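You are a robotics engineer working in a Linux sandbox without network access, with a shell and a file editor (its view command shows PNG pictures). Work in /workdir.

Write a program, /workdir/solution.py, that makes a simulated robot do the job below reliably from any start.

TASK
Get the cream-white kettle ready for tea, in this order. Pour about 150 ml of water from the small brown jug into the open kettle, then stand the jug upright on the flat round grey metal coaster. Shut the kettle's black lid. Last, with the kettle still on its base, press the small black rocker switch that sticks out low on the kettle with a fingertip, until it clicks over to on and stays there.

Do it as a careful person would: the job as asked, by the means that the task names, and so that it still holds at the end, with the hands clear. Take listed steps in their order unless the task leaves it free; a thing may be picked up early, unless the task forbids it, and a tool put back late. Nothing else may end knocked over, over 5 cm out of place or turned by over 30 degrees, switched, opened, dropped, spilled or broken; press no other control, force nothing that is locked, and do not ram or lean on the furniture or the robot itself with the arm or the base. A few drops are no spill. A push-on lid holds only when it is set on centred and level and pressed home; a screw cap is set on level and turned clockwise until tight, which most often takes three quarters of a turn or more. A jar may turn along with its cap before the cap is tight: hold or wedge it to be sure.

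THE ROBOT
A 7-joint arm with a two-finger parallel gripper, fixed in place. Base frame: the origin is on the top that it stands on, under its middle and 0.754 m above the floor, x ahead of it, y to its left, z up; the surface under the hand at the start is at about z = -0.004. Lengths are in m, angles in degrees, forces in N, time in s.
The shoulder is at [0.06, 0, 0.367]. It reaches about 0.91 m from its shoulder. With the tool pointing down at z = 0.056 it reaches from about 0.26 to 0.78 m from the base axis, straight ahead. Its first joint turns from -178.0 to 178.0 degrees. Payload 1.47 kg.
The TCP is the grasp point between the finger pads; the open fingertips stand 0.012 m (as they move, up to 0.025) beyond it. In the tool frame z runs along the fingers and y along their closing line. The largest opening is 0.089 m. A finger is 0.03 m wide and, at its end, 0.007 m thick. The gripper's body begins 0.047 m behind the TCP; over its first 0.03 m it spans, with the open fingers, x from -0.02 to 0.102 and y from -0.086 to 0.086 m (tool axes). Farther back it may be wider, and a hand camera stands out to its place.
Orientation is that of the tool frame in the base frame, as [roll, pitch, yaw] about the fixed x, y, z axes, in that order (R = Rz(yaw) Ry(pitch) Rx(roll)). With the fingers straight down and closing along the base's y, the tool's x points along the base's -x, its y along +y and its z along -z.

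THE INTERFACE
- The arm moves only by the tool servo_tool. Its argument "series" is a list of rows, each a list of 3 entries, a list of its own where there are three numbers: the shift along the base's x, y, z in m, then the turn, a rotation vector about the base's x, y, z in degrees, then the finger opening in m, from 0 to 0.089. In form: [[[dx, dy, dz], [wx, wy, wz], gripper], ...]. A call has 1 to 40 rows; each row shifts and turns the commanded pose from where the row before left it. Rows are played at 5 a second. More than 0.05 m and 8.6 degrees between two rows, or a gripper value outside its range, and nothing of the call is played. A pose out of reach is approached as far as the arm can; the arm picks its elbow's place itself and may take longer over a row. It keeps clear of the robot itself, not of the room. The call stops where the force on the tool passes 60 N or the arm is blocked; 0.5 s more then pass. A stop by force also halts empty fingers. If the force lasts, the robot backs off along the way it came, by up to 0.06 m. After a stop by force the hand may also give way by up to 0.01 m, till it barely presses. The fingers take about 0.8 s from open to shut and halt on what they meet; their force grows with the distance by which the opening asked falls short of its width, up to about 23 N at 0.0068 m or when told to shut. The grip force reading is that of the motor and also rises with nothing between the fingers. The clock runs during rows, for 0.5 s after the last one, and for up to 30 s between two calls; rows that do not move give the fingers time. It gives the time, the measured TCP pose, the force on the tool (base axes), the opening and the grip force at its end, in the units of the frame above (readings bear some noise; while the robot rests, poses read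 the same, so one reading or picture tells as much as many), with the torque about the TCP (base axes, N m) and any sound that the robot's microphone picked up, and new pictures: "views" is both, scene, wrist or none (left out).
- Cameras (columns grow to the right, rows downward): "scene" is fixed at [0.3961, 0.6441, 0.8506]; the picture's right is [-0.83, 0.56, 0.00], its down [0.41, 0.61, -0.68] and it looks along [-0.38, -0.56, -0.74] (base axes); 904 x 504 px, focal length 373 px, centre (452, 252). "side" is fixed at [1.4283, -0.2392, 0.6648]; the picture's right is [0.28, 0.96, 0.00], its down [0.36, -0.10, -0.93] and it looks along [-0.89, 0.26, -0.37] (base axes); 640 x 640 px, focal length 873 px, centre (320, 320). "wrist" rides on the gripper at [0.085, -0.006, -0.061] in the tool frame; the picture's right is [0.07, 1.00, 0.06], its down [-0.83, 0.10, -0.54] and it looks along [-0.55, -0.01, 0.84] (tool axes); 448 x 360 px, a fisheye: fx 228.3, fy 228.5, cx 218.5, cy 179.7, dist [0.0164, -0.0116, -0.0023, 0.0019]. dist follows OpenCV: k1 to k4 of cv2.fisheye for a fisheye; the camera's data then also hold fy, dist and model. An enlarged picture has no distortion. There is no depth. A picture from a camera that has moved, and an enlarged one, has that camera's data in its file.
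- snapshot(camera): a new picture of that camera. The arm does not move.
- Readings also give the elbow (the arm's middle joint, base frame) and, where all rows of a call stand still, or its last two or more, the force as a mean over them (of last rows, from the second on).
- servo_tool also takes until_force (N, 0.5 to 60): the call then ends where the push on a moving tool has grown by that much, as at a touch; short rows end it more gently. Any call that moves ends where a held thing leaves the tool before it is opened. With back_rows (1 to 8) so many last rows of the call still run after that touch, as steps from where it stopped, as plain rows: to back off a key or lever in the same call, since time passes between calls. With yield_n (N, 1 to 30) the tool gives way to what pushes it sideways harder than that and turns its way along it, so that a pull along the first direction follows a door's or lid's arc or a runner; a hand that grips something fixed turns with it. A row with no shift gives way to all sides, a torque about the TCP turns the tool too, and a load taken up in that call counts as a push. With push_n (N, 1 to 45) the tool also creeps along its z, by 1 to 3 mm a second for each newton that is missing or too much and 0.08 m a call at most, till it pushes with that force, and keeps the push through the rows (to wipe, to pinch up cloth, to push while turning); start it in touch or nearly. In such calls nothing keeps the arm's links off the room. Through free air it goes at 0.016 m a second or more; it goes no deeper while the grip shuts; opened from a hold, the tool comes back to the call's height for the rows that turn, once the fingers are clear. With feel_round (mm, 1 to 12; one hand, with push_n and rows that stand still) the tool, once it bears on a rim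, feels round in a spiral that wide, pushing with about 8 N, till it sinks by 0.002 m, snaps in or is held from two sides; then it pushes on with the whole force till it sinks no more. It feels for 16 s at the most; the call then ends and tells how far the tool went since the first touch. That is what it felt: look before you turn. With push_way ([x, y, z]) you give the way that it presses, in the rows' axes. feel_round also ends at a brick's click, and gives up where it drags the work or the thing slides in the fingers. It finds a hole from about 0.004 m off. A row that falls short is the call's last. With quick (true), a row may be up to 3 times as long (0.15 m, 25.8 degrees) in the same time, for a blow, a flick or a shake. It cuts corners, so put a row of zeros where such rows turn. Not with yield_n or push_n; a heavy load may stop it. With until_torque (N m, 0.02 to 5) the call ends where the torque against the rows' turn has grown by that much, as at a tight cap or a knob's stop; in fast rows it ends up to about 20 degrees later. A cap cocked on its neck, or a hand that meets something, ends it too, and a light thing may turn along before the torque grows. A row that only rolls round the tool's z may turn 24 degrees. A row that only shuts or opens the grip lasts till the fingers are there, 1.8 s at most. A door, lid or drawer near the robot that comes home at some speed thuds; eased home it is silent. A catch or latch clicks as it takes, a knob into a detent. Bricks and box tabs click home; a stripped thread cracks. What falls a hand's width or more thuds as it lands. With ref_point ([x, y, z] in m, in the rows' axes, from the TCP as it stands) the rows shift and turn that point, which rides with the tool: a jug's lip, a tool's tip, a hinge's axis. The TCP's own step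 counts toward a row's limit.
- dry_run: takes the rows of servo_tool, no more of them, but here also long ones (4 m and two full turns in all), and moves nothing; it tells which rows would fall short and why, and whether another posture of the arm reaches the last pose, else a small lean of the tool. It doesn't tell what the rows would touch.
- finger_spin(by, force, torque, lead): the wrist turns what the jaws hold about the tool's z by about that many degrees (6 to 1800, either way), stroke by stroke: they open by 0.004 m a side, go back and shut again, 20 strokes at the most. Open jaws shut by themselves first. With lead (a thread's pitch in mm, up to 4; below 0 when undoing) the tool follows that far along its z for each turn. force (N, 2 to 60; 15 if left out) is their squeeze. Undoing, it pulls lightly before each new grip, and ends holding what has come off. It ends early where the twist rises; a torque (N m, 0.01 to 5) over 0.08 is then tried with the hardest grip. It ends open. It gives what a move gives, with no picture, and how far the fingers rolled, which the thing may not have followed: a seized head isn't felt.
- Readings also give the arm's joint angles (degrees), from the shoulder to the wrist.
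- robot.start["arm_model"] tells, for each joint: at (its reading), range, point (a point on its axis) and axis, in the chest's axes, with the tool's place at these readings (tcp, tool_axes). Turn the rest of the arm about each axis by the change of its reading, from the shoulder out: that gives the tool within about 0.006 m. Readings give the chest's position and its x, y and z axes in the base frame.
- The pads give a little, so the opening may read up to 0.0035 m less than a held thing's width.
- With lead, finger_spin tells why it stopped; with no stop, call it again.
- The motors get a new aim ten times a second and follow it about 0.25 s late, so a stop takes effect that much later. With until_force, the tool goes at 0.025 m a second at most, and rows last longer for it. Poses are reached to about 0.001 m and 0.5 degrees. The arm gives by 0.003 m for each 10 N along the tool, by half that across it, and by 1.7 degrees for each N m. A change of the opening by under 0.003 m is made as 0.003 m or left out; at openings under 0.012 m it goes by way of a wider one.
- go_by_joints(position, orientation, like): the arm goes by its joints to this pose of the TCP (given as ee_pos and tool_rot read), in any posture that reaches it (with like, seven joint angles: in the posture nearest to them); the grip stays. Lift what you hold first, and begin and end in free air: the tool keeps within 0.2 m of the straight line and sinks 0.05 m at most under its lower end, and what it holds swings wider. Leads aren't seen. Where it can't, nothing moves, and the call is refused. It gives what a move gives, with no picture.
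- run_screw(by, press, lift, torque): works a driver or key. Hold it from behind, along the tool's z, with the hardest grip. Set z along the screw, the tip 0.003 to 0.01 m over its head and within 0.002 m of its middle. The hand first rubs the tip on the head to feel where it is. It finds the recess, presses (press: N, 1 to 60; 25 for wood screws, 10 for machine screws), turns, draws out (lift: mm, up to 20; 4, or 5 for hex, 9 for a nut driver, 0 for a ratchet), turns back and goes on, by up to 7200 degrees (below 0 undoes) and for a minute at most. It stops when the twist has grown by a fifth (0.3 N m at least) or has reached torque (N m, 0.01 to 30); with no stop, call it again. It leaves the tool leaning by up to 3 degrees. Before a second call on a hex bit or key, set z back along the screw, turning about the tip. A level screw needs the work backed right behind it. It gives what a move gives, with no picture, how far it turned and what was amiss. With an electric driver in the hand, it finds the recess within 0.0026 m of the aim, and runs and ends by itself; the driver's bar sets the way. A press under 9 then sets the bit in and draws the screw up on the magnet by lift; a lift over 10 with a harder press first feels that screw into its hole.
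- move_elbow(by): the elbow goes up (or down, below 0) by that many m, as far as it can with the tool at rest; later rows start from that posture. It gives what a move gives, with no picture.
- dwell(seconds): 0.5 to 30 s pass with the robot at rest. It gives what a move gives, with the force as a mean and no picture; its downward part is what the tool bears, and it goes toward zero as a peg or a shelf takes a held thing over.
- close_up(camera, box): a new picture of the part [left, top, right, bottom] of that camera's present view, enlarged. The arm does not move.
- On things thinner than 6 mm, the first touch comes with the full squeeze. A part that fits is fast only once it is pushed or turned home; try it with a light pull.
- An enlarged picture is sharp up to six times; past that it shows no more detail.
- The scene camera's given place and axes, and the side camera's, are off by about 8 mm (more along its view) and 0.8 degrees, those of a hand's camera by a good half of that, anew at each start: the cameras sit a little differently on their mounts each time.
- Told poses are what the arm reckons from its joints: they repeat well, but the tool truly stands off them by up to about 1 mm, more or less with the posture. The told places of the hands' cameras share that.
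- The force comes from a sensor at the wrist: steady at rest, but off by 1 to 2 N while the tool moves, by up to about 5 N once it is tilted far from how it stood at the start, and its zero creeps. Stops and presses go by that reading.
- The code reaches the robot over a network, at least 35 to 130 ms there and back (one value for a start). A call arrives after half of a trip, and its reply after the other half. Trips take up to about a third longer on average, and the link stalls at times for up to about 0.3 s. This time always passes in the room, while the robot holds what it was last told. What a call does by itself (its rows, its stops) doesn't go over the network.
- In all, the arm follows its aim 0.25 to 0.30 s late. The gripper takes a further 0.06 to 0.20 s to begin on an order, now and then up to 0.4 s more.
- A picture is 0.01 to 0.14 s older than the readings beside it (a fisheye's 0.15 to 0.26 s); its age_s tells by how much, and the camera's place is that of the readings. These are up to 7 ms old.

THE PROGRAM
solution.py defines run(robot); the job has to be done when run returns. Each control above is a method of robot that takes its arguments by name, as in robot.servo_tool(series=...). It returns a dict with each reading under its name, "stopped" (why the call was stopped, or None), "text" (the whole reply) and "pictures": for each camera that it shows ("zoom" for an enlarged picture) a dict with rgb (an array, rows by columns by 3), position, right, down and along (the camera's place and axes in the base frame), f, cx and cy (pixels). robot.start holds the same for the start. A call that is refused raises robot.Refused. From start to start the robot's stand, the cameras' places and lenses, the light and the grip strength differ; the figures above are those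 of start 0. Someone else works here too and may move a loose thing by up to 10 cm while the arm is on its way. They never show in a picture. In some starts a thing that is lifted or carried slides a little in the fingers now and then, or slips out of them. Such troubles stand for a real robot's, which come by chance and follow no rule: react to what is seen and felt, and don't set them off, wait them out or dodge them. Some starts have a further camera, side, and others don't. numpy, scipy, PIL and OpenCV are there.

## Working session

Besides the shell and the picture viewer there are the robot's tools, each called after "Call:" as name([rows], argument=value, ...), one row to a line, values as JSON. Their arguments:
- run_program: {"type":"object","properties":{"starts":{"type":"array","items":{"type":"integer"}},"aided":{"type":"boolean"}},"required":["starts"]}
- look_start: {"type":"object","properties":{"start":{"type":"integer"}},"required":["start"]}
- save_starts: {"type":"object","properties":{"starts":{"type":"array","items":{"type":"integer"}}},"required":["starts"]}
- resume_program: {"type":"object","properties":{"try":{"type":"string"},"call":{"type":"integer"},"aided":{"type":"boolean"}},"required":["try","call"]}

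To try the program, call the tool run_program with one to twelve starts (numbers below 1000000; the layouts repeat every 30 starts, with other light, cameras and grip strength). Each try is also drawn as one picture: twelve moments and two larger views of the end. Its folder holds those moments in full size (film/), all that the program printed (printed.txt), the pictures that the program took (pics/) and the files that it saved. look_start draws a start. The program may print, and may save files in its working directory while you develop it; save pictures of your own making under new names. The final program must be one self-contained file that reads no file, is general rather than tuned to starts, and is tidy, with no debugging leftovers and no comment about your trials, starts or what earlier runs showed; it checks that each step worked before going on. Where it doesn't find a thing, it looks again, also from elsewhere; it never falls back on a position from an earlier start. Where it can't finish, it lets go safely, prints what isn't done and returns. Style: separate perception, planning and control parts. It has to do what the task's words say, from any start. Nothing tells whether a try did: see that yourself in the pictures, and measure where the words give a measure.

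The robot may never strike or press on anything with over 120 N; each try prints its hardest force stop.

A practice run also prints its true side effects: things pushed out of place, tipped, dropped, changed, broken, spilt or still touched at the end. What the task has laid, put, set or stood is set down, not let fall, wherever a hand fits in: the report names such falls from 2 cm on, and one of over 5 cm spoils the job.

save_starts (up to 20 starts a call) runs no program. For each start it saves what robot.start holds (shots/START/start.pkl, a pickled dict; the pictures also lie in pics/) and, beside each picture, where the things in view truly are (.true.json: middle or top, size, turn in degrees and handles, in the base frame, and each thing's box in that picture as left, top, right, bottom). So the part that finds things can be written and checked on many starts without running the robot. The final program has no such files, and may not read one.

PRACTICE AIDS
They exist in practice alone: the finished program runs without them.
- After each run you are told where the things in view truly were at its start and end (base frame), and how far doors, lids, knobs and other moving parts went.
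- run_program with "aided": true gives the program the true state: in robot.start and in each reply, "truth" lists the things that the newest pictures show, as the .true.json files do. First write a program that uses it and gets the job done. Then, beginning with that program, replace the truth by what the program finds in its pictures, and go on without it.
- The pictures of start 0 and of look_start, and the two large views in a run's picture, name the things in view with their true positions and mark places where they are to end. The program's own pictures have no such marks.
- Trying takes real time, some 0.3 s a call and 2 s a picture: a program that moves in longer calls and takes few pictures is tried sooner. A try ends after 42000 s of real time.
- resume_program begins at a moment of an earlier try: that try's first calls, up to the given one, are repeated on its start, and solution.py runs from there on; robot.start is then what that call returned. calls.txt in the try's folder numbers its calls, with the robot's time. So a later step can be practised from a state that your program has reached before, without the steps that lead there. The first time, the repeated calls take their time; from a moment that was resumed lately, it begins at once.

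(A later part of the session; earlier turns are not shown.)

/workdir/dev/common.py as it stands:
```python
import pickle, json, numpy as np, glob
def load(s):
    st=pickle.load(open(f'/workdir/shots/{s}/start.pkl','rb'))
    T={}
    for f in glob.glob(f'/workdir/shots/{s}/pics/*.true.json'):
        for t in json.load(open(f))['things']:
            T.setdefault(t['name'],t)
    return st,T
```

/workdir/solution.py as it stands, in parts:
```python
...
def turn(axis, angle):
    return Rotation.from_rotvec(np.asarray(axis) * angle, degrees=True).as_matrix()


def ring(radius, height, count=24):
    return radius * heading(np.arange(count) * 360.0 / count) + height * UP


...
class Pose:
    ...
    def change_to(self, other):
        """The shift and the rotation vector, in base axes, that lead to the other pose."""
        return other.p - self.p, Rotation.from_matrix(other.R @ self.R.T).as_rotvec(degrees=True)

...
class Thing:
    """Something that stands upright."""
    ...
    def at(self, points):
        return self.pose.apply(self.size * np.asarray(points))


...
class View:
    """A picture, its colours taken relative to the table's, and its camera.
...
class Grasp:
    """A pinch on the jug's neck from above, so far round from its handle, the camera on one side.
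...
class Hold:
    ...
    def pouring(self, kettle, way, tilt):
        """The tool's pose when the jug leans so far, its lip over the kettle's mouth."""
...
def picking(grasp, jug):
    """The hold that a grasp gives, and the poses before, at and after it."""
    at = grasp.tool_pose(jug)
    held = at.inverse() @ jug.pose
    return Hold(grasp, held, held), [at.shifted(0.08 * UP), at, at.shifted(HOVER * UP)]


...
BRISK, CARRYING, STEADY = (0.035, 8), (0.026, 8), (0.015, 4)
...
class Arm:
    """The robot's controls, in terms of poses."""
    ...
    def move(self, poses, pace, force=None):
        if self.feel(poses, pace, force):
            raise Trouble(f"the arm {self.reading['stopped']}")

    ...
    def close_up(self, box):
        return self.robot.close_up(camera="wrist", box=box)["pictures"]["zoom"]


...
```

```bash
cd /workdir; cat src/b_perc.py
```

```text
# ======================================================================================
# Perception
# ======================================================================================

class View:
    """A picture, its colours taken relative to the table's, and its camera.

    Its shade is 1 where it is black, -1 where it is light, and 0 where that tells nothing.
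    A hand camera's view also has the tool's axes and the mount correction: a shift and a
    turn in those axes, one array that all such views share.
    """

    def __init__(self, picture, tool_axes=np.eye(3), mount=np.zeros(6), white=None):
        self.picture, self.tool_axes, self.mount = picture, tool_axes, mount
        self.told = Pose(np.array(picture["position"], float),
                         np.column_stack([picture[k] for k in ("right", "down", "along")]))
        rgb = cv2.GaussianBlur(np.asarray(picture["rgb"], np.float32), (0, 0), 0.6)
        self.white = self._table_colour(rgb) if white is None else white
        self.colour = rgb / self.white
        red, blue = self.colour[..., 0], self.colour[..., 2]
        self.light = self.colour.mean(axis=2)
        self.warmth = red - blue
        self.tint = self.warmth / (red + blue + 0.08)
        self.brown = np.clip((self.tint - 0.12) / 0.2, 0, 1)
        self.shade = np.clip((0.525 - self.light) / 0.175, -1, 1) * (1 - self.brown)
        self.unhidden = np.ones_like(self.light)

    @staticmethod
    def _table_colour(rgb):
        pixels = rgb[::3, ::3].reshape(-1, 3) + 1
        level = pixels.mean(axis=1)
        warm = (pixels[:, 0] - pixels[:, 2]) / level
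        bright = level >= 0.5 * np.percentile(level, 80)
        pale = warm <= max(0.2, np.percentile(warm[bright], 30))
        return np.median(pixels[bright & pale], axis=0)

    def camera(self, mount=None):
        mount = self.mount if mount is None else mount
        shift, twist = mount.reshape(2, 3) @ self.tool_axes.T
        return Pose(self.told.p + shift, turn(twist, 1) @ self.told.R)

    def enlarged(self, picture):
        return View(picture, self.tool_axes, self.mount, self.white)

    def project(self, points):
        """Array coordinates (column, row) of points in the base frame."""
        lens = self.picture
        x, y, z = np.moveaxis(self.camera().inverse().apply(points), -1, 0)
        if lens.get("model") == "fisheye":
            off = np.maximum(np.hypot(x, y), 1e-9)
            angle = np.minimum(np.arctan2(off, z), 1.6)
            gain = angle * np.polyval(np.r_[lens["dist"][::-1], 1], angle ** 2) / off
        else:
            gain = 1 / np.maximum(z, 0.01)
        return np.stack([lens["cx"] + lens["f"] * x * gain,
                         lens["cy"] + lens.get("fy", lens["f"]) * y * gain], axis=-1) - 0.5

    def hull(self, points):
        """The outline round these points, in sixteenths of a pixel."""
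        return cv2.convexHull(np.round(self.project(points) * 16).astype(np.int32))

    def box(self, points):
        """The part of the picture that holds these points: left, top, right, bottom."""
        pixels = np.clip(self.project(points), 0, self.light.shape[::-1]).astype(int)
        return pixels.min(axis=0).tolist() + pixels.max(axis=0).tolist()

    def disregard(self, points):
        """Take nothing from where a convex thing with these corners stands in the way."""
        for layer in (self.shade, self.unhidden):
            cv2.fillConvexPoly(layer, self.hull(points), 0, shift=4)

    def share(self, found, points):
        """At what share of the points something was found, leaving out hidden ones."""
        weights = self.sample(self.unhidden, points)
        return weights @ found / max(weights.sum(), len(points) / 3)

    def sample(self, layer, points, outside=0.0):
        column, row = np.moveaxis(self.project(points), -1, 0)
        planes = [map_coordinates(plane, [row, column], order=1, cval=outside)
                  for plane in np.moveaxis(np.atleast_3d(layer), -1, 0)]
        return planes[0] if layer.ndim == 2 else np.stack(planes, axis=-1)


def table_grid(middle, reach, step):
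    """A level square grid of places, indexed [x, y]."""
    span = np.arange(-round(reach / step), round(reach / step) + 1) * step
    return middle + np.stack(np.broadcast_arrays(span[:, None], span[None], 0.0), axis=-1)


def within_reach(places):
    distance = np.linalg.norm((places - SHOULDER)[..., :2], axis=-1)
    return (distance > 0.14) & (distance < 0.85)


def best_places(score, places, count):
    peaks = np.argwhere(score == maximum_filter(score, 5))
    peaks = sorted(peaks, key=lambda i: -score[tuple(i)])[:count]
    return [(places[tuple(i)], float(score[tuple(i)])) for i in peaks]


def climb(score, start, steps, rounds):
    """Maximise a score by steps along each coordinate, halving them after every round."""
    best, value = np.array(start, float), score(start)
    for level in range(rounds):
        moves = np.vstack([np.diag(steps), -np.diag(steps)]) / 2 ** level
        for _ in range(12):
            values = [score(best + move) for move in moves]
            if max(values) <= value:
                break
            best, value = best + moves[np.argmax(values)], max(values)
    return best


def strongest_edges(view, layer, points, normals, band, sign=0):
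    """For each point, how far along its normal the layer changes most, and how strongly.

    With a sign, only a rise (+1) or a fall (-1) counts; without, the layer has colours.
    """
    offsets = np.linspace(-band, band, 25)
    values = view.sample(layer, points[:, None] + normals[:, None] * offsets[:, None], np.nan)
    slope = gaussian_filter1d(values, 1.2, axis=1, order=1, mode="nearest")
    strength = np.nan_to_num(sign * slope if sign else np.linalg.norm(slope, axis=-1))
    peak = np.clip(strength.argmax(axis=1), 1, len(offsets) - 2)
    before, top, after = (strength[np.arange(len(points)), peak + k] for k in (-1, 0, 1))
    part = np.clip(0.5 * (after - before) / np.maximum(2 * top - before - after, 1e-9), -1, 1)
    return offsets[peak] + part * (offsets[1] - offsets[0]), top


@dataclass
class Sighting:
    """A level round edge in one view: rays in the camera's frame, and the share found."""
    view: View
    rays: np.ndarray
    share: float
    centre: np.ndarray
    radius: float

    def misses(self, centre, radius, mount=None):
        """By how many pixels each ray misses this level circle."""
        camera = self.view.camera(mount)
        rays = self.rays @ camera.R.T
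        reach = (centre[2] - camera.p[2]) / rays[:, 2]
        off = np.linalg.norm(camera.p + rays * reach[:, None] - centre, axis=1) - radius
        return off / reach * self.view.picture["f"]


def trace_circle(view, layer, centre, radius, band, sign=0):
    """Follow a level round edge that lies near the given circle."""
    spokes = ring(1, 0, 72)
    terms = np.c_[spokes[:, :2], np.ones(len(spokes))]
    pixel = np.linalg.norm(view.camera().p - centre) / view.picture["f"]
    triples = np.array([(np.arange(3) * gap + first) % 72
                        for gap in (10, 16, 24) for first in range(0, 72, 2)])
    for width in (max(band, 4 * pixel), 4 * pixel, 3 * pixel):
        points = centre + radius * spokes
        offset, strength = strongest_edges(view, layer, points, spokes, width, sign)
        clear = strength > max(0.15 * np.percentile(strength, 75), 1e-3)
        guesses = np.linalg.solve(terms[triples], offset[triples][..., None])[..., 0]
        agree = (np.abs(guesses @ terms.T - offset) < max(0.8 * pixel, 0.1 * width)) & clear
        good = agree[agree.sum(axis=1).argmax()]
        change = np.linalg.lstsq(terms * good[:, None], offset * good, rcond=0.05)[0]
        centre, radius = centre + np.r_[change[:2], 0], radius + change[2]
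    rays = unit(view.camera().inverse().apply((points + spokes * offset[:, None])[good]))
    return Sighting(view, rays, float(good.mean()), centre, radius)


def jug_evidence(view, places):
    """How much each place looks like a brown jug with no brown around it."""
    sight = unit(places + 0.06 * UP - view.camera().p)
    across = unit(np.cross(sight, [0.01, 0.0, 1.0]))
    halo = np.stack([across, np.cross(sight, across), sight], axis=-2)
    around = places[..., None, :] + 0.06 * UP + ring(0.088, 0, 14) @ halo
    wall = places[..., None, :] + np.vstack([ring(0.041, 0.105, 12), ring(0.038, 0.085, 6)])
    return (view.sample(view.brown, wall).mean(axis=-1)
            - 2 * view.sample(view.brown, around).mean(axis=-1))


def find_jug(views, middle, reach):
    """Where about the jug stands, or None."""
    places = table_grid(middle, reach, max(0.004, reach / 90))
    score = np.mean([np.maximum(jug_evidence(view, places), 0) for view in views], axis=0)
    place, value = best_places(score * within_reach(places), places, 1)[0]
    return place if value > 0.45 / np.sqrt(len(views)) else None


def sight_jug_rim(view, place):
    rim = trace_circle(view, view.warmth, place + JUG_HEIGHT * UP, JUG_RIM, 0.018, sign=-1)
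    return rim if rim.share > 0.4 and abs(rim.radius / JUG_RIM - 1) < 0.16 else None


def find_handle(views, jug):
    """The direction of the jug's handle: where a narrow brown bar stands out from it."""
    yaws = np.arange(0.0, 360.0, 0.5)
    bar = upright_curve(JUG_HANDLE[:5], 12)[2:] * jug.size
    points = jug.foot + heading(yaws)[:, None] * bar[:, :1] + UP * bar[:, 2:]
    side = heading(yaws + 90)[:, None]
    score = np.zeros(len(yaws))
    for view in views:
        on = np.mean([view.sample(view.warmth, points + side * d)
                      for d in (-0.004, 0, 0.004)], axis=0)
        beside = np.max([view.sample(view.warmth, points + side * d)
                         for d in (-0.011, 0.011)], axis=0)
        score += (on - beside).mean(axis=1)
    return float(yaws[gaussian_filter1d(score, 2, mode="wrap").argmax()])


def water_level(view, jug):
    """How high the water stands in the jug, or None: it shows grey against the far wall."""
    rim = trace_circle(view, view.warmth, jug.at(JUG_HEIGHT * UP), JUG_RIM * jug.size, 0.006, -1)
    foot = np.r_[rim.centre[:2], jug.foot[2]]
    spokes = heading(bearing(foot - view.camera().p) + np.linspace(-60, 60, 41))

    def shore(level):
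        return foot + jug.size * (spokes * (jug_radius(level) - JUG_WALL) + UP * level)

    def contrast(level):
        return np.median(view.sample(view.tint, shore(level) + 0.0012 * spokes)
                         - view.sample(view.tint, shore(level) - 0.0012 * spokes))

    def miss(level):
        return abs(np.median(strongest_edges(view, view.tint, shore(level), spokes, 0.004, 1)[0]))

    rough = max(np.arange(JUG_FLOOR, 0.08, 0.001), key=contrast)
    DBG[:] = [rough, contrast(rough), max(contrast(l) for l in np.arange(.005, .08, .001) if abs(l - rough) > .008)]
    if contrast(rough) < 0.1:
        return None
    return float(min(rough + np.linspace(-0.006, 0.006, 49), key=miss))


def near_lip(view, pose, size):
    """The inner edge of the jug's mouth on the camera's side, in the jug's frame."""
    spokes = heading(bearing(pose.inverse().apply(view.camera().p)) + np.linspace(-50, 50, 60))
    return (spokes * (JUG_RIM - JUG_WALL) + JUG_HEIGHT * UP) * size


def lip_in_sight(view, tool, held, size):
    """Whether the near lip of a jug that is held so would be well inside the picture."""
    rows = view.project((tool @ held).apply(near_lip(view, tool @ held, size)))[:, 1]
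    return np.percentile(rows, 75) < 0.95 * len(view.light)


def trace_held_jug(view, tool, held, size):
    """Follow the held jug by the near edge of its mouth, which is dark whatever lies behind.

    Between the pads it can sink and lean. Returns its pose in the tool's frame, and the share
    of that edge that was found.
    """
    edge = near_lip(view, tool @ held, size)
    for band in (0.008, 0.006, 0.004, 0.003, 0.003):
        points = (tool @ held).apply(edge)
        inward = unit(np.cross(np.gradient(points, axis=0), points - view.camera().p))
        offset, strength = strongest_edges(view, np.log(view.light + 0.1), points, inward, band, -1)
        normals = inward @ tool.R
        terms = np.c_[normals[:, 2], np.cross(held.apply(edge), normals)[:, 0] / 0.03]
        clear = np.clip(strength / (abs(np.median(strength)) + 1e-6), 0, 1)
        change = np.zeros(2)
        for scale in band * np.geomspace(1, 0.1, 8):
            weighted = terms.T * clear / (1 + ((offset - terms @ change) / scale) ** 2)
            change = np.linalg.solve(weighted @ terms + 0.1 * np.eye(2), weighted @ offset)
        slip = Rotation.from_rotvec([change[1] / 0.03, 0, 0]).as_matrix()
        held = Pose(change[0] * UP, slip) @ held
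    found = (np.abs(offset - terms @ change) < 0.0008) & (strength > 0.04)
    DBG[:] = DBG + [found.mean(), np.median(strength)]
    return held, found.mean()


def fit_held_jug(view, tool, held, size):
    """The jug's pose in the tool's frame, or None. It may have slid down, along its curved neck.

    A longer slide is believed only where it fits clearly better than a shorter one.
    """
    best, share_to_beat = None, 0.6
    for slide in np.arange(0, 0.04, 0.008):
        sag = turn([np.sign(held.p[1]), 0, 0], np.degrees(slide / JUG_NECK_CURVE))
        pose, share = trace_held_jug(view, tool, Pose(slide * UP, sag) @ held, size)
        if share > share_to_beat and pose.inverse().p[2] > held.inverse().p[2] - 0.007:
            best, share_to_beat = pose, share + 0.1
    return best


def disregard_jug(view, pose, size):
    for part in [jug_skin()] + [ball(point, 0.008) for point in upright_curve(JUG_HANDLE, 20)]:
        view.disregard(pose.apply(size * part))


def find_coaster(views, middle, reach, others):
    """Where about a round edge of the coaster's size lies on the table, or None."""
    step = 0.0025
    places = table_grid(middle, reach + COASTER_RADIUS, step)
    spot = table_grid(np.zeros(3), COASTER_RADIUS + 0.01, step)
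    spot = spot[..., 0] + 1j * spot[..., 1]
    band = np.exp(-0.5 * ((np.abs(spot) - COASTER_RADIUS) / 0.002) ** 2)
    pattern = band * np.exp(2j * np.angle(spot)) / band.sum()
    disc = (np.abs(spot) < COASTER_RADIUS + 0.01).astype(float)
    score = np.zeros(places.shape[:2])
    for view in views:
        top = places + COASTER_HEIGHT * UP
        plan = cv2.GaussianBlur(view.sample(view.colour, top), (0, 0), 1.0)
        slope = np.gradient(plan, axis=0) + 1j * np.gradient(plan, axis=1)
        grain = (slope ** 2).sum(axis=2) / ((np.abs(slope) ** 2).sum(axis=2) + 0.012 ** 2)
        roundness = (cv2.filter2D(grain.real, -1, pattern.real)
                     + cv2.filter2D(grain.imag, -1, pattern.imag))
        foreign = (view.sample(view.tint, top) > 0.35) | (plan.mean(axis=2) < 0.15)
        score += np.maximum(roundness - 2 * cv2.filter2D(1.0 * foreign, -1, disc / disc.sum()), 0)
    for other in others:
        score[np.linalg.norm((places - other.foot)[..., :2], axis=-1) < 0.06] = 0
    place, value = best_places(score * within_reach(places) / len(views), places, 1)[0]
    return place if value > 0.45 / np.sqrt(len(views)) else None


def sight_coaster(view, place):
    edge = trace_circle(view, view.colour, place + COASTER_HEIGHT * UP, COASTER_RADIUS, 0.01)
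    return edge if edge.share > 0.55 and abs(edge.radius / COASTER_RADIUS - 1) < 0.12 else None


def coaster_shows(view, coaster):
    """Whether the near part of the coaster's edge, all that a jug leaves of it, is in place."""
    spokes = heading(bearing(view.camera().p - coaster.foot) + np.linspace(-55, 55, 30))
    edge = coaster.foot + COASTER_HEIGHT * UP + spokes * COASTER_RADIUS * coaster.size
    offset, strength = strongest_edges(view, view.colour, edge, spokes, 0.01)
    DBG[:] = [view.share((np.abs(offset) < 0.005) & (strength > 0.015), edge), view.sample(view.unhidden, edge).mean(), np.median(offset), np.median(strength)]
    return view.share((np.abs(offset) < 0.005) & (strength > 0.015), edge) > 0.65


def lid_outline(angle):
    disc = [LID_RADIUS, 0, 0] + np.vstack([ring(LID_RADIUS, -0.003), ring(LID_RADIUS, 0.004)])
    return lid_pose(angle).apply(disc)


def base_outline():
    return np.vstack([ring(BASE_RADIUS, 0), ring(BASE_RADIUS, BASE_HEIGHT)])


def switch_outline(part):
    return switch_pose().apply(list(product(*part)))


def kettle_parts(eye, lid):
    """The kettle as convex parts (points, shade), the farthest from the eye first."""
    bar = upright_curve(KETTLE_HANDLE, 8)
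    girth = KETTLE_HANDLE_TUBE * np.vstack([np.eye(3), -np.eye(3)])
    fittings = [np.vstack([a + girth, b + girth]) for a, b in zip(bar, bar[1:])]
    fittings.append(switch_outline(SWITCH_PADDLE))
    facing = [unit(part.mean(axis=0)[:2]) @ eye[:2] > 0.03 for part in fittings]
    mouth = np.vstack([ring(KETTLE_RIM - 0.004, KETTLE_HEIGHT),
                       [SPOUT_REACH - 0.008, 0, KETTLE_HEIGHT]])
    body = np.vstack([ring(KETTLE_FOOT, KETTLE_FOOT_HEIGHT), ring(KETTLE_RIM, KETTLE_HEIGHT)])
    return ([(base_outline(), 1.0)]
            + [(part, 1.0) for part, near in zip(fittings, facing) if not near]
            + [(body, -0.5)]
            + [(part, 1.0) for part, near in zip(fittings, facing) if near]
            + [(mouth, 0.7), (lid_outline(lid), 1.0)])


def outline_match(view, thing, parts):
    """How well the drawn parts agree with the picture's shade, and how well they could."""
    drawing = np.full(view.shade.shape, 100, np.uint8)
    hulls = [view.hull(thing.at(points)) for points, _ in parts]
    for hull, (_, shade) in zip(hulls, parts):
        cv2.fillConvexPoly(drawing, hull, int(100 + 100 * shade), cv2.LINE_AA, 4)
    corners = np.maximum(np.vstack(hulls)[:, 0] // 16, 0)
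    (left, top), (right, bottom) = corners.min(axis=0), corners.max(axis=0) + 2
    agreement = (drawing[top:bottom, left:right] / 100 - 1) * view.shade[top:bottom, left:right]
    return np.array([agreement.sum(), np.abs(agreement).sum() + 1])


def kettle_match(views, kettle, lid):
    """The areas, in square metres, over which the views do and could agree with the kettle."""
    total = np.zeros(2)
    for view in views:
        eye = kettle.pose.inverse().apply(view.camera().p)
        pixel = np.linalg.norm(eye - 0.2 * UP) / view.picture["f"]
        total += outline_match(view, kettle, kettle_parts(eye, lid)) * pixel ** 2
    return total / len(views)


def kettle_likeness(view, kettle, lid):
    """From -1 to 1, how much the view looks as if the kettle stood there."""
    return np.divide(*kettle_match([view], kettle, lid))


def fit_kettle(views, kettle, lid, rounds=4):
    """Shift the kettle, and turn it about its dark parts, till its drawing fits the views best."""
    pivot = 0.6 * HINGE[0]
    drawn = [kettle_parts(kettle.pose.inverse().apply(view.camera().p), lid) for view in views]

    def moved(by):
        yaw = kettle.yaw + by[2]
        return Thing(kettle.at([by[0] + pivot, by[1], 0]) - pivot * heading(yaw), yaw)

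    def match(by):
        return sum(outline_match(view, moved(by), parts)[0] for view, parts in zip(views, drawn))

    return moved(climb(match, np.zeros(3), [0.006, 0.006, 5.0], rounds))


def kettle_shows(view, kettle, lid):
    """Whether this view, taken by itself, has the kettle in that place."""
    shift = fit_kettle([view], kettle, lid, rounds=2).foot - kettle.foot
    return kettle_likeness(view, kettle, lid) > 0.33 and np.linalg.norm(shift) < 0.01


def fit_switch(view, kettle):
    """Move the kettle a little, so that its base and switch are where a close view has them."""
    body = np.vstack([ring(KETTLE_FOOT, KETTLE_FOOT_HEIGHT), ring(KETTLE_FOOT - 0.004, 0.08)])
    parts = [(base_outline(), 1.0), (body, 0.0),
             (switch_outline(SWITCH_STEM), 1.0), (switch_outline(SWITCH_PADDLE), 1.0)]
    spread = np.array([0.003, 0.003, 3.0])

    def moved(by):
        return Thing(kettle.at([by[0], by[1], 0]), kettle.yaw + by[2])

    def match(by):
        return outline_match(view, moved(by), parts)[0] - 10 * np.sum((by / spread) ** 2)

    return moved(climb(match, np.zeros(3), spread, 3))


def base_shows(view, kettle):
    """Whether the near part of the kettle's base is in place, dark between table and kettle."""
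    spokes = heading(bearing(view.camera().p - kettle.foot) + np.linspace(-55, 55, 30))
    edge = kettle.foot + BASE_RADIUS * spokes + BASE_HEIGHT * UP

    def light(outward, upward):
        return view.sample(view.light, edge + outward * spokes + upward * UP)

    base = np.min([light(outward, 0) for outward in np.linspace(-0.012, 0.008, 11)], axis=0)
    around = np.minimum(light(0.018, -BASE_HEIGHT), light(-0.024, 0.04))
    DBG[:] = [view.share(base < 0.6 * around, edge), view.sample(view.unhidden, edge).mean()]
    return view.share(base < 0.6 * around, edge) > 0.7


def kettle_evidence(view, places):
    """How much each place looks like a light body with a dark mouth on a dark base."""
    toward = unit((view.camera().p - places) * [1, 1, 0] + 1e-9)
    axes = np.stack([toward, np.cross(UP, toward), np.broadcast_to(UP, toward.shape)], axis=-2)
    front = heading(np.linspace(-50, 50, 6))

    def shade(points, outside):
        return view.sample(view.shade, places[..., None, :] + points @ axes, outside).mean(axis=-1)

    return (shade(ring(0.045, KETTLE_HEIGHT, 8), -1) + shade(front * 0.085 + 0.018 * UP, -1)
            - shade(np.vstack([front * 0.074 + 0.06 * UP, front * 0.063 + 0.18 * UP]), 1)
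            - shade(front * 0.115, 1)) / 4


def find_kettles(views, middle, reach, lid):
    """Where and how the kettle may stand, the likeliest first."""
    places = table_grid(middle, reach, 0.008)
    score = np.mean([kettle_evidence(view, places) for view in views], axis=0)
    found = []
    for place, evidence in best_places(np.where(within_reach(places), score, -1), places, 4):
        turned = max((Thing(place, yaw) for yaw in range(0, 360, 20)),
                     key=lambda kettle: kettle_match(views, kettle, lid)[0])
        kettle = fit_kettle(views, turned, lid, rounds=2)
        found.append((evidence + np.divide(*kettle_match(views, kettle, lid)), kettle))
    DBG[:] = sorted([round(float(v), 2) for v, _ in found])
    return [kettle for value, kettle in sorted(found, key=lambda entry: -entry[0]) if value > 1.15]


@dataclass(eq=False)
class RoundThing(Thing):
    """A thing with a level round edge (radius, height), lifted so far off the table."""
    edge: tuple = (JUG_RIM, JUG_HEIGHT)
    lift: float = 0.0
    sightings: list = field(default_factory=list)


class Scene:
    """What is known of the things, the table's height and the hand camera's mount.

    lid_angles lists how the kettle's lid may stand.
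    """

    def __init__(self):
        self.mount, self.table = np.zeros(6), 0.0
        self.jug = self.coaster = self.kettle = None
        self.lid_angles = (LID_OPEN,)
        self._landmarks = []

    def jug_to_coaster(self):
        return np.linalg.norm((self.jug.foot - self.coaster.foot)[:2])

    def confirm(self, thing, sighting):
        """Take a sighting in, unless there is none or it doesn't go with the earlier ones."""
        if sighting is None:
            return False
        thing.sightings.append(sighting)
        things = [other for other in self._landmarks
                  if other is not thing and len(other.sightings) > 1] + [thing]
        fit = self._adjust(things)
        if np.sqrt(np.mean(fit.fun[-len(sighting.rays):] ** 2)) > 2.0:
            thing.sightings.pop()
            return False
        self._landmarks, self.mount[:], self.table = things, fit.x[:6], fit.x[6]
        for other, (x, y, size) in zip(things, fit.x[7:].reshape(-1, 3)):
            other.foot, other.size = np.array([x, y, self.table + other.lift]), size
        if self.kettle:
            self.kettle.foot[2] = self.table
        return True

    def _adjust(self, things):
        """Fit the mount, the table's height and the things' places and sizes to all sightings."""
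        def misfit(guess):
            mount, table = guess[:6], guess[6]
            parts = [mount[:3] / 0.004, mount[3:] / 0.4, [table / 0.015]]
            for thing, (x, y, size) in zip(things, guess[7:].reshape(-1, 3)):
                radius, height = size * np.array(thing.edge)
                centre = np.array([x, y, table + thing.lift + height])
                parts.append([(size - 1) / 0.01])
                parts += [0.7 * seen.misses(centre, radius, mount) for seen in thing.sightings]
            return np.concatenate(parts)

        start = [self.mount, [self.table]] + [[*thing.foot[:2], thing.size] for thing in things]
        return least_squares(misfit, np.concatenate(start), x_scale="jac")
```

```bash
cd /workdir; cat dev/z_log.py; cat dev/r12.py; cat dev/ed.py; ls runs/014_start134; cat runs/014_start134/calls.txt | cut -c1-160 | sed -n 1,90p
```

```text
import pickle as _pk, time as _time, traceback as _tb
DBG=[]; ZOOM=False
_run=run
def run(robot):
    out=open('dev.txt','w'); T={}; n=[0]; st={}
    np.set_printoptions(precision=1,suppress=True,linewidth=220)
    def P(*a): print(f"{st['job'].arm.reading['clock'] if 'job' in st else 0:6.1f}",*a,file=out,flush=True)
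    def tr(r):
        for t in r.get('truth') or []: T[t['name']]=t
    tr(robot.start); _pk.dump(robot.start,open('start.pk','wb'))
    class R:
        start=robot.start; Refused=robot.Refused
        def __getattr__(s,k):
            def f(**kw):
                t=_time.time()
                try: r=getattr(robot,k)(**kw)
                except robot.Refused as e: P('REFUSED',k,e); raise
                tr(r)
                if k=='dry_run':
                    if 'short' in r['text']: P('  dry',r['text'])
                elif k=='snapshot':
                    a=st['job'].arm; who=[f.name for f in _tb.extract_stack() if f.name not in('look','look_at','picture','f','g')][-1]
                    z=None
                    if who=='study_jug' and ZOOM:
                        j=st['job'].scene.jug; u=View(r['pictures']['wrist'],a.pose.R,st['job'].scene.mount).project(j.foot+ring(.06,JUG_HEIGHT))
                        try: z=robot.close_up(camera='wrist',box=np.clip(np.r_[u.min(0),u.max(0)],0,[448,360]*2).astype(int).tolist())['pictures']['zoom']
                        except robot.Refused as e: P('zoom refused',e)
                    _pk.dump(dict(zoom=z,pic=r['pictures']['wrist'],truth=dict(T),p=a.pose.p,R=a.pose.R,w=a.width,mount=st['job'].scene.mount.copy()),open(f'{n[0]:02d}_{who}.pkl','wb')); P('  pic',n[0],who); n[0]+=1
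                elif k=='close_up': _pk.dump(r['pictures']['zoom'],open(f'{n[0]-1:02d}_zoom.pk','wb'))
                elif k=='dwell':
                    if st['job'].hold: P('   dwell',r['contact_force'],r['ft_torque'])
                else: P('  ',k[:5],len(kw.get('series',[])),kw.get('until_force',''),r['ee_pos'],np.array(r['joint angles']).round().astype(int),r['contact_force'],r['gripper_width'],r.get('heard',''),(r['stopped'] or '')[:70],f'[{_time.time()-t:.0f}s]')
                return r
            return f
    def errs():
        sc=st['job'].scene; o=[]
        for nm,th,off,dy in(('stoneware jug',sc.jug,.0185,0),('kettle',sc.kettle,.0315,180),('coaster',sc.coaster,0,0)):
            if th and nm in T:
                t=T[nm]; e=(th.foot-(np.array(t['centre'])-off*heading(t['yaw'])))[:2]*1e3
                o.append(f"{nm[-6:]} {e} {(th.yaw-t['yaw']-dy+180)%360-180:.1f}" if off else f'coaster {e}')
        if 'coaster' in T: o.append(f"table {(sc.table-T['coaster']['foot_top_z'][0])*1e3:.1f}")
        return ' '.join(o)+f" size {sc.jug.size if sc.jug else 0:.3f} z {sc.table*1e3:.1f} mount {sc.mount[:3]*1e3} {sc.mount[3:]}"
    def short(v):
        if isinstance(v,Sighting): return f'share {v.share:.2f} r {v.radius*1e3:.1f}'
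        if isinstance(v,Pose): return f'{v.p*1e3} lean {np.degrees(np.arcsin(v.R[1,2])):.1f}'
        if isinstance(v,(float,np.floating)): return f'{v:.4f}'
        if isinstance(v,(list,View)): return ''
        return str(v)[:90].replace('\n','')
    def wrap(f,name,e=False):
        def g(*a,**k):
            if a and isinstance(a[0],Job): st['job']=a[0]
            DBG[:]=[]; t=_time.process_time()
            try: v=f(*a,**k)
            except Trouble as x: P(name,'TROUBLE',x); raise
            P(name,short(v),errs() if e else [round(float(d),3) for d in DBG],f'({_time.process_time()-t:.1f})'); return v
        return g
    G=globals()
    for nm in 'sight_jug_rim sight_coaster coaster_shows base_shows water_level fit_held_jug kettle_likeness kettle_shows deepest_watchable find_kettles tilt_that_leaves'.split(): G[nm]=wrap(G[nm],nm)
    for nm in 'survey study_jug study_kettle pick_up_jug stand_jug_on_coaster shut_lid press_switch'.split(): setattr(Job,nm,wrap(getattr(Job,nm),nm,True))
    for nm in 'travel water_in_jug free_hand'.split(): setattr(Job,nm,wrap(getattr(Job,nm),nm))
    _run(R())
from S import *
ims=[]
for d in sorted(glob.glob(sys.argv[1])):
    ks=sorted(glob.glob(d+'/*_study_kettle.pkl')); ks=[k for k in ks if k<sorted(glob.glob(d+'/*_press_switch.pkl'))[0]]
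    xs=[pickle.load(open(f,'rb')) for f in(ks[0],ks[-1])]; vs=[mkview(x,xs[1]['mount']) for x in xs]
    c=vs[0].camera().p*[1,1,0]; h=heading(bearing(c-SHOULDER)); g=table_grid(np.zeros(3),.3,.0014)@turn(UP,bearing(h)).T+c-.1*h-.004*UP
    a,b=[v.sample(v.light,g) for v in vs]; df=np.log(b+.02)-np.log(a+.02); df=df-cv2.medianBlur(np.clip(128+df*300,0,255).astype(np.uint8),61)/300+128/300
    im=np.clip(128+df*500,0,255).astype(np.uint8); cv2.putText(im,d[8:],(5,20),0,.6,255,1); ims.append(im)
ims+=[ims[0]*0]*(-len(ims)%4)
cv2.imwrite('v.png',np.vstack([np.hstack(ims[i:i+4]) for i in range(0,len(ims),4)]))
A='/workdir/src/a_head.py'; B='/workdir/src/b_perc.py'; C='/workdir/src/c_plan.py'; D='/workdir/src/d_ctrl.py'
def sub(f,a,b):
    s=open(f).read(); assert s.count(a)==1,(f,a,s.count(a)); open(f,'w').write(s.replace(a,b))
def between(f,a,b,new):
    s=open(f).read(); i=s.index(a); j=s.index(b,i) if b else len(s); open(f,'w').write(s[:i]+new+s[j:])
00_find.pkl
01_study_kettle.pkl
02_find_coaster.pkl
03_study_jug.pkl
03_zoom.pk
04_study_jug.pkl
04_zoom.pk
05_study_jug.pkl
05_zoom.pk
06_pick_up_jug.pkl
07_pick_up_jug.pkl
08_check_hold.pkl
09_check_hold.pkl
10_check_hold.pkl
11_check_hold.pkl
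12_check_hold.pkl
13_study_jug.pkl
13_zoom.pk
14_study_jug.pkl
14_zoom.pk
15_study_jug.pkl
15_zoom.pk
16_study_kettle.pkl
17_press_switch.pkl
calls.txt
dev.txt
film
film.png
pics
printed.txt
solution.py
start.pk
1 0.4 s dry_run
2 5.6 s servo_tool
3 6.6 s dwell
4 6.7 s snapshot
5 7.0 s dry_run
6 8.8 s servo_tool
7 9.9 s dwell
8 9.9 s snapshot
9 10.2 s dry_run
10 13.0 s servo_tool
11 14.1 s dwell
12 14.2 s snapshot
13 14.3 s dry_run
14 17.7 s servo_tool
15 18.8 s dwell
16 18.9 s snapshot
17 18.9 s close_up
18 19.0 s dry_run
19 22.4 s servo_tool
20 23.5 s dwell
21 23.6 s snapshot
22 23.6 s close_up
23 23.7 s dry_run
24 25.7 s servo_tool
25 26.8 s dwell
26 26.8 s snapshot
27 26.9 s close_up
28 28.4 s servo_tool
29 28.6 s dry_run
30 31.2 s servo_tool
31 32.3 s dwell
32 32.4 s snapshot
33 33.7 s servo_tool
34 36.8 s servo_tool
35 38.4 s servo_tool
36 39.4 s dwell
37 39.5 s snapshot
38 41.4 s servo_tool
39 42.4 s dwell
40 42.5 s snapshot
41 42.6 s dry_run
42 49.2 s servo_tool
43 50.3 s dwell
44 50.4 s snapshot
45 52.4 s servo_tool
46 53.5 s dwell
47 53.5 s snapshot
48 59.5 s servo_tool
49 61.7 s servo_tool
50 62.8 s dwell
51 62.8 s snapshot
52 63.0 s dry_run
53 69.6 s servo_tool
54 70.6 s dwell
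55 70.7 s snapshot
56 72.3 s servo_tool
57 74.1 s servo_tool
58 75.5 s servo_tool
59 77.3 s servo_tool
60 77.4 s dry_run
61 82.8 s servo_tool
62 83.9 s dwell
63 83.9 s snapshot
64 84.0 s close_up
65 84.1 s dry_run
66 87.5 s servo_tool
67 88.6 s dwell
68 88.7 s snapshot
69 88.7 s close_up
70 88.8 s dry_run
71 90.6 s servo_tool
72 91.7 s dwell
73 91.8 s snapshot
74 91.8 s close_up
75 92.0 s dry_run
76 95.8 s servo_tool
77 96.9 s dwell
78 97.0 s snapshot
79 98.7 s servo_tool
80 98.8 s dry_run
81 100.8 s servo_tool
82 104.4 s servo_tool
83 111.8 s servo_tool
84 115.2 s servo_tool
85 116.7 s servo_tool
86 117.4 s dry_run
87 122.6 s servo_tool
88 123.7 s dwell
89 123.8 s snapshot
90 126.6 s servo_tool
```

```bash
cd /workdir; sed -n 1,200p runs/014_start125/dev.txt | grep -n -A22 'tilt_that' | cut -c1-200 | head -60; sed -n 40,56p runs/014_start125/calls.txt; cat dev/S.py | head -50
```

```text
36:  28.1 tilt_that_leaves 72.9795 [] (0.0)
37-  28.1    servo 2  [0.5832, 0.2371, 0.2139] [  42   28  -20  100   12   54 -100] [0.2, 0.2, -0.1] 0.0395   [3s]
38-  30.1    servo 7  [0.5489, 0.2252, 0.161] [  39   29  -15  106    6   50 -121] [0.5, 0.0, 0.0] 0.0395   [3s]
39-  32.4 travel Grasp(angle=60, side=-1, higher=0.0) [] (0.1)
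40-  33.5   pic 6 pick_up_jug
41-  33.5 sight_jug_rim share 0.64 r 45.5 [] (0.0)
42-  33.5 deepest_watchable Grasp(angle=60, side=-1, higher=np.float64(0.0)) [] (0.0)
43-  33.5    servo 3  [0.5488, 0.2256, 0.1415] [  40   32  -16  106    8   48 -122] [0.2, 0.1, -0.2] 0.0395   [2s]
44-  34.9    servo 13 5 [0.5491, 0.2257, 0.0802] [  38   39  -14  106    9   41 -122] [0.3, 0.2, 0.0] 0.0395   [5s]
45-  38.1    servo 2  [0.549, 0.2256, 0.0801] [  38   39  -14  106    9   41 -123] [-0.1, 0.4, -0.1] 0.0095   [21s]
46-  40.9   pic 7 pick_up_jug
47-  40.9 fit_held_jug [ 0.  47.7 73.7] lean -6.5 [0.967, 0.192, 0.083, 0.011, 0.05, 0.01, 0.05, 0.007, 0.033, 0.014] (0.0)
48-  40.9    servo 6  [0.5481, 0.2249, 0.1094] [  38   35  -14  107    8   44 -122] [0.0, 0.1, -4.4] 0.0095   [4s]
49-  42.8    dwell [0.1, 0.2, -4.3] [-0.16, 0.09, 0.0]
50-  43.9   pic 8 check_hold
51-  43.9 fit_held_jug [ 0.  47.6 73.4] lean -6.4 [0.95, 0.194, 0.967, 0.194, 0.05, 0.013, 0.033, 0.006, 0.017, 0.009] (0.0)
52-  43.9 pick_up_jug None  size 0.995 z 0.2 mount [-1.1 -0.5  7.3] [-0.1 -0.1  0.2] (0.3)
53-  43.9    servo 27  [0.3779, 0.2543, 0.3181] [ 51 -14 -14 133   1  57  32] [0.4, 0.2, -4.1] 0.0095   [14s]
54-  50.2 travel -90 [] (0.0)
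55-  50.2    dwell [0.3, 0.1, -4.1] [0.14, 0.07, 0.0]
56-  51.3   pic 9 check_hold
57-  51.3 fit_held_jug [ 0.  48.4 71.5] lean -7.1 [0.883, 0.221, 0.167, 0.015, 0.05, 0.009, 0.017, 0.007, 0.033, 0.008] (0.0)
58-  51.3 base_shows True [1.0, 0.633] (0.0)
40 44.0 s snapshot
41 44.2 s dry_run
42 50.2 s servo_tool
43 51.3 s dwell
44 51.4 s snapshot
45 53.5 s servo_tool
46 54.5 s dwell
47 54.6 s snapshot
48 60.7 s servo_tool
49 62.8 s servo_tool
50 64.0 s dwell
51 64.1 s snapshot
52 64.3 s dry_run
53 70.3 s servo_tool
54 71.4 s dwell
55 71.5 s snapshot
56 73.0 s servo_tool
DBG=[]
import glob,pickle,time,sys
for _f in sorted(glob.glob('/workdir/src/[a-e]_*.py')): exec(compile(open(_f).read(),_f,'exec'))
from base import things
from common import load
np.set_printoptions(precision=1,suppress=True,linewidth=200)
def pk(d,tag): return pickle.load(open(sorted(glob.glob(f'{d}/*_{tag}.pkl'))[0],'rb'))
def wrap(a): return (a+180)%360-180
def mkview(x,mount):
    v=View(x['pic'],x['R'],mount)
    for *c,r in carried(Pose(x['p'],x['R']),hand_balls(x.get('w',.089))[:6]): v.disregard(ball(c,r))
    return v
def true_scene(T):
    jo,jy,ko,ky,co=things(T); sc=Scene(); sc.table=ko[2]; sc.jug=RoundThing(jo,jy); sc.kettle=Thing(ko,ky+180); sc.coaster=RoundThing(np.r_[co[:2],ko[2]],edge=(COASTER_RADIUS,COASTER_HEIGHT)); return sc
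def calib(d):
    sc=true_scene(pk(d,'pre')['truth'])
    def V(tag,w=.089): return mkview(dict(pk(d,tag),w=w),sc.mount)
    for tag in('survey','coaster'): sc.confirm(sc.coaster,sight_coaster(V(tag),sc.coaster.foot))
    for tag in('survey','jug1','jug2','pre'): sc.confirm(sc.jug,sight_jug_rim(V(tag),sc.jug.foot))
    return V,sc
def dots(im,v,P,col,s):
    for u in (v.project(P)+.5)*s-.5: cv2.circle(im,tuple(np.round(u*16).astype(int)),20,col,-1,cv2.LINE_AA,4)
def big(v,s): return cv2.resize(v.picture['rgb'][...,::-1],None,fx=s,fy=s,interpolation=cv2.INTER_CUBIC)
def old(x,m):
    p=x['pic']; return np.r_[m[:3],x['R'].T@np.column_stack([p[k] for k in("right","down","along")])@m[3:]]
```

View /workdir/runs/014_start125/film.png

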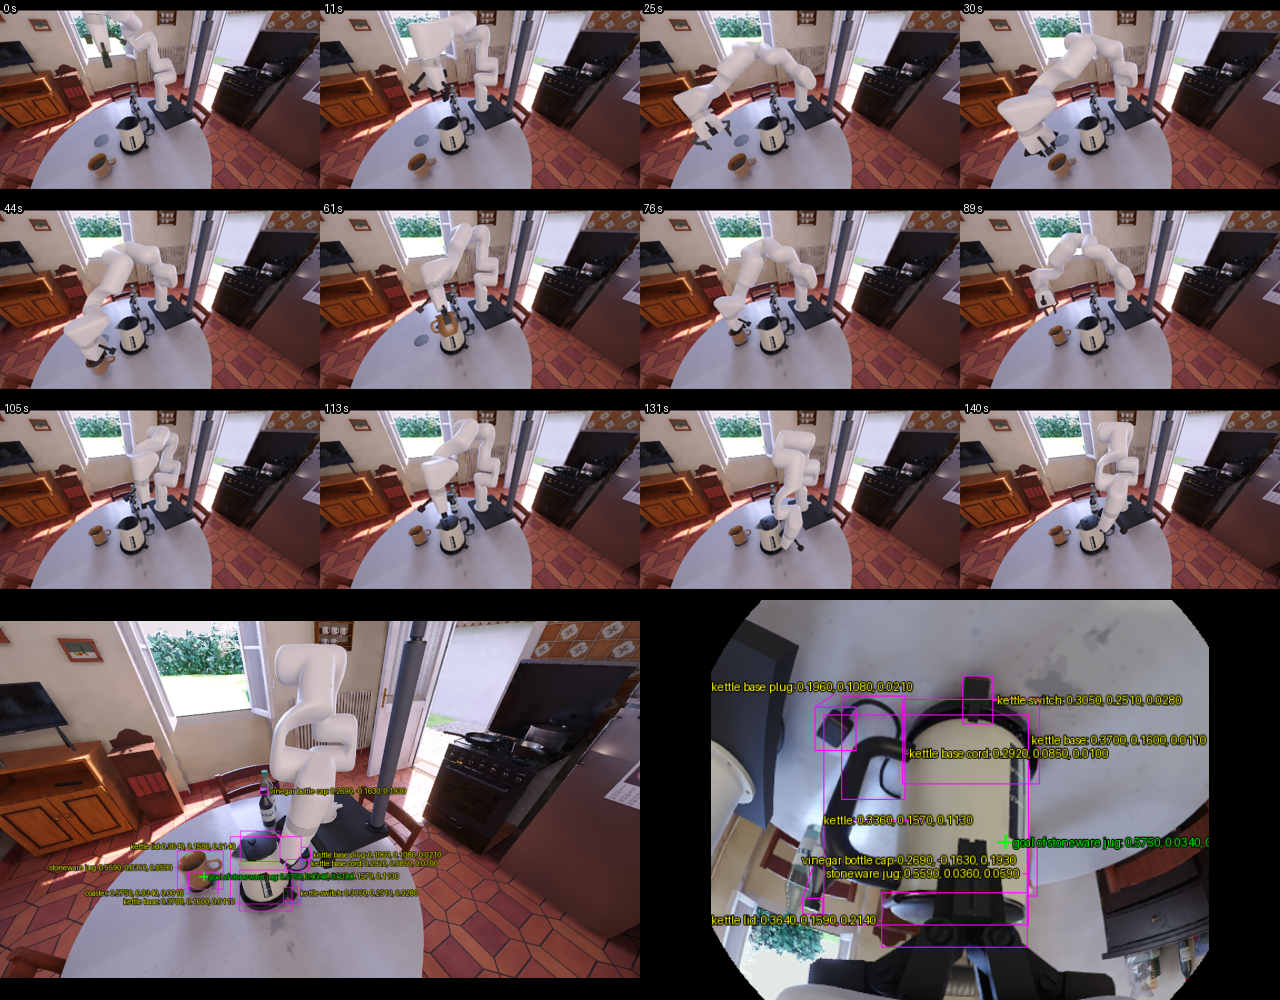

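```bash
cd /workdir; cat dev/base.py | head -30; sed -n 58,75p runs/014_start125/dev.txt | cut -c1-200; python3 -c "
import pickle
s=pickle.load(open('runs/014_start125/start.pk','rb'))
for k,p in s['pictures'].items(): print(k,p['position'],p['f'],p['rgb'].shape)
"; ls runs/014_start125/pics | head; grep -n study_kettle runs/014_start125/dev.txt | cut -c1-200
```

```text
import numpy as np, pickle, cv2, time
from scipy.spatial.transform import Rotation as Rot
def unit(v): v=np.asarray(v,float); return v/np.linalg.norm(v)
def frame(z,x):
    z=unit(z); x=np.asarray(x,float); x=unit(x-z*(x@z)); return np.column_stack([x,np.cross(z,x),z])
def rot(axis,deg): return Rot.from_rotvec(unit(axis)*np.radians(deg)).as_matrix()
def hd(deg): return np.array([np.cos(np.radians(deg)),np.sin(np.radians(deg)),0.])
UP=np.array([0,0,1.])
class Arm:
    def __init__(s,robot):
        s.r=robot; s.last=robot.start; s.grip=0.089; s.log=[]; s.n=0
        s.truth={t['name']:t for t in robot.start.get('truth',[])}
    def upd(s,r):
        if 'ee_pos' in r: s.last=r
        for t in r.get('truth',[]) or []: s.truth[t['name']]=t
        return r
    @property
    def p(s): return np.array(s.last['ee_pos'])
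    @property
    def R(s): return Rot.from_euler('xyz',s.last['tool_rot'],degrees=True).as_matrix()
    def move(s,p=None,R=None,grip=None,step=0.03,turn=6,hold=0,**kw):
        p=s.p if p is None else np.asarray(p); R=s.R if R is None else R
        if grip is not None: s.grip=grip
        d=p-s.p; w=Rot.from_matrix(R@s.R.T).as_rotvec(degrees=True)
        n=int(max(1,np.ceil(np.linalg.norm(d)/step),np.ceil(np.linalg.norm(w)/turn)))
        rows=[[list(d/n),list(w/n),s.grip]]*n+[[[0,0,0],[0,0,0],s.grip]]*hold
        while rows:
            r=s.upd(s.r.servo_tool(series=rows[:40],**kw)); rows=rows[40:]
            if r['stopped']: print('STOP',r['stopped']); break
        return r
  51.3 base_shows True [1.0, 0.633] (0.0)
  51.3    servo 7  [0.378, 0.2556, 0.3337] [ 61 -26 -38 148  41  44  -8] [0.2, 0.3, -4.4] 0.0095   [36s]
  53.5    dwell [0.1, 0.3, -4.1] [-0.01, 0.02, 0.01]
  54.5   pic 10 check_hold
  54.5 fit_held_jug [ 0.  48.9 71. ] lean -7.4 [0.883, 0.291, 0.067, 0.028, 0.083, 0.009, 0.017, 0.009, 0.033, 0.008] (0.0)
  54.5    servo 27  [0.3783, 0.2545, 0.3342] [ 60 -26 -37 148  42  44 -10] [0.3, 0.3, -2.9] 0.0095   [1373s]
  60.7    servo 7  [0.3781, 0.2543, 0.3155] [ 49 -14 -13 134   3  56  31] [0.3, 0.1, -2.9] 0.0095   [12s]
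  62.8    dwell [0.4, 0.1, -3.0] [0.09, 0.06, 0.0]
  64.0   pic 11 check_hold
  64.0 fit_held_jug [ 0.  48.9 71.1] lean -7.5 [0.867, 0.189, 0.233, 0.051, 0.067, 0.009, 0.017, 0.007, 0.017, 0.007] (0.0)
  64.0    servo 27  [0.5541, 0.0022, 0.1121] [  31   31  -30  119   15   39 -150] [0.4, 0.2, -3.0] 0.0095   [128s]
  70.3 travel 172.5000 [] (0.1)
  70.3    dwell [0.3, 0.5, -2.9] [-0.16, 0.09, -0.01]
  71.4   pic 12 check_hold
  71.4 fit_held_jug [ 0.  48.7 71.5] lean -7.3 [1.0, 0.152, 1.0, 0.151, 0.0, 0.007, 0.0, 0.006, 0.017, 0.005] (0.0)
  71.4 coaster_shows True [1.0, 0.5, 0.0, 0.104] (0.0)
  71.4    servo 4  [0.5533, 0.0037, 0.0932] [  29   33  -28  119   17   37 -151] [0.3, 0.0, -2.9] 0.0095   [4s]
  73.0    servo 11 3.5 [0.5538, 0.0046, 0.0854] [  29   34  -27  118   17   36 -152] [0.3, 0.1, -1.4] 0.0095  stopped in row 7: the force on the tool changed by as much as was aske [6s]
scene [0.3961 0.6425 0.6954] 291.6 (504, 904, 3)
wrist [0.2986 0.049  0.6133] 223.9 (360, 448, 3)
side [0.7616 0.7938 0.599 ] 660.3 (640, 640, 3)
000_scene.json
000_scene.png
000_side.json
000_side.png
000_wrist.json
000_wrist.png
005_wrist.json
005_wrist.png
009_wrist.json
009_wrist.png
7:  10.6   pic 1 study_kettle
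11:  10.6 study_kettle True  size 0.000 z 0.0 mount [0. 0. 0.] [0. 0. 0.] (0.1)
98:  97.7   pic 16 study_kettle
102:  97.7 study_kettle True  size 0.994 z 0.1 mount [-1.2 -0.5  7.4] [-0.1 -0.1  0.3] (0.1)
```

```bash
cd /workdir; cat > dev/x_drip.py <<'EOF'

DBG=[]
def run(robot):
    arm=Arm(robot); arm.opening=0.0
    g=Grasp(60,-1); hold,_=picking(g,Thing(np.zeros(3)))
    slip=Pose(np.zeros(3),turn([1,0,0],0))
    k=Thing(np.array([.37,.16,0.]),5.)
    for _ in range(3):
        s,w=hold.pouring(k,-90,40).change_to(arm.pose); k=Thing(k.foot+s,k.yaw+w[2]); print(s,w)
    def arc(a,b,n=7): return [hold.pouring(k,-90,t) for t in np.linspace(a,b,n)]
    side=View(robot.snapshot(camera='side')['pictures']['side'])
    box=side.box(k.at(np.vstack([ring(.14,.0),ring(.14,.34)])+[0,.04,0]))
    n=[0]
    def pic(tag):
        r=robot.close_up(camera='side',box=box); cv2.imwrite(f'f{n[0]:02d}_{tag}.png',r['pictures']['zoom']['rgb'][...,::-1]); n[0]+=1; print(tag,r.get('clock'),flush=True)
    pic('poised')
    down=arc(40,73,9)
    arm.move(down,CARRYING); print(arm.reading['text'][:400])
    t0=arm.reading['clock']
    for i in range(10): pic('down')
    arm.move(down[::-1],CARRYING)
    for i in range(3): pic('up')
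    arm.move(arc(40,0),CARRYING)
    pic('end')
EOF
cat src/[a-e]_*.py dev/x_drip.py > solution.py
```

```text
(no output)
```

Call:
resume_program(try="014_start125", call=46)

```text
start 125: the program ran to its end; ended at 64 s after 19 calls; force stops 0; side effects: cider jug is still touched; picture: runs/015_start125/film.png
truly, at the start (base frame, m): stoneware jug middle [0.554, 0.257, 0.055], turned 172.0 degrees; kettle middle [0.336, 0.157, 0.113], turned -176.0 degrees; coaster middle [0.575, 0.034, 0.001], turned -160.0 degrees; kettle lid middle [0.314, 0.155, 0.272], turned to 81.8 degrees (shut 0.0, open 82.0); kettle switch middle [0.305, 0.252, 0.037], turned to 0.0 degrees (shut 0.0, open 14.0); vinegar bottle cap middle [0.269, -0.163, 0.193], turned 129.0 degrees
truly, at the end (base frame, m): stoneware jug middle [0.396, 0.227, 0.291], turned 32.0 degrees; kettle middle [0.336, 0.157, 0.113], turned -176.0 degrees; coaster middle [0.575, 0.034, 0.001], turned -160.0 degrees; kettle lid middle [0.314, 0.155, 0.272], turned to 81.8 degrees (shut 0.0, open 82.0); kettle switch middle [0.305, 0.252, 0.037], turned to 0.0 degrees (shut 0.0, open 14.0); kettle base middle [0.37, 0.16, 0.011], turned -177.0 degrees; kettle base cord middle [0.292, 0.085, 0.01]; kettle base plug middle [0.196, 0.108, 0.021], turned 170.0 degrees; vinegar bottle cap middle [0.269, -0.163, 0.193], turned 129.0 degrees
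truly, parts that move: kettle lid turns from 0 (shut) to 82 (open) degrees: 81.8 at the start, 81.8 to 81.8 on the way, 81.8 at the end; kettle switch turns from 0 (shut) to 14 (open) degrees: 0 at the start, 0 to 0 on the way, 0 at the end
[-0.00194531  0.00274852 -0.00161283] [ 0.37523316  0.33046176 -1.00104085]
[-1.62065040e-03  1.87921334e-04  1.11022302e-16] [ 3.78100823e-01  3.27167091e-01 -6.35283725e-06]
[-1.02743432e-08  1.28240973e-09 -5.55111512e-17] [ 3.78100841e-01  3.27167070e-01 -4.03048382e-11]
poised None
clock: 57.3
ee_pos: [0.3796, 0.2248, 0.3237]
tool_rot: [-101.6, 0.2, 4.1]
contact_force: [0.2, 0.6, -3.3]
ft_torque: [-0.07, 0.01, 0.03]
gripper_width: 0.0095
finger_force: 28.0
joint angles: [79.3, -27.4, -76.6, 150.4, 65.1, 60.1, -46.6]
elbow: [0.0868, -0.1311, 0.6331]
joints allow a turn about the tool's z of: [220.0, -210.0]
chest position: [0.0002, -0.0, 0.3669]
chest axes: [[1.0, 0.0, 0.0], 
down None
down None
down None
down None
down None
down None
down None
down None
down None
down None
up None
up None
up None
end None
```

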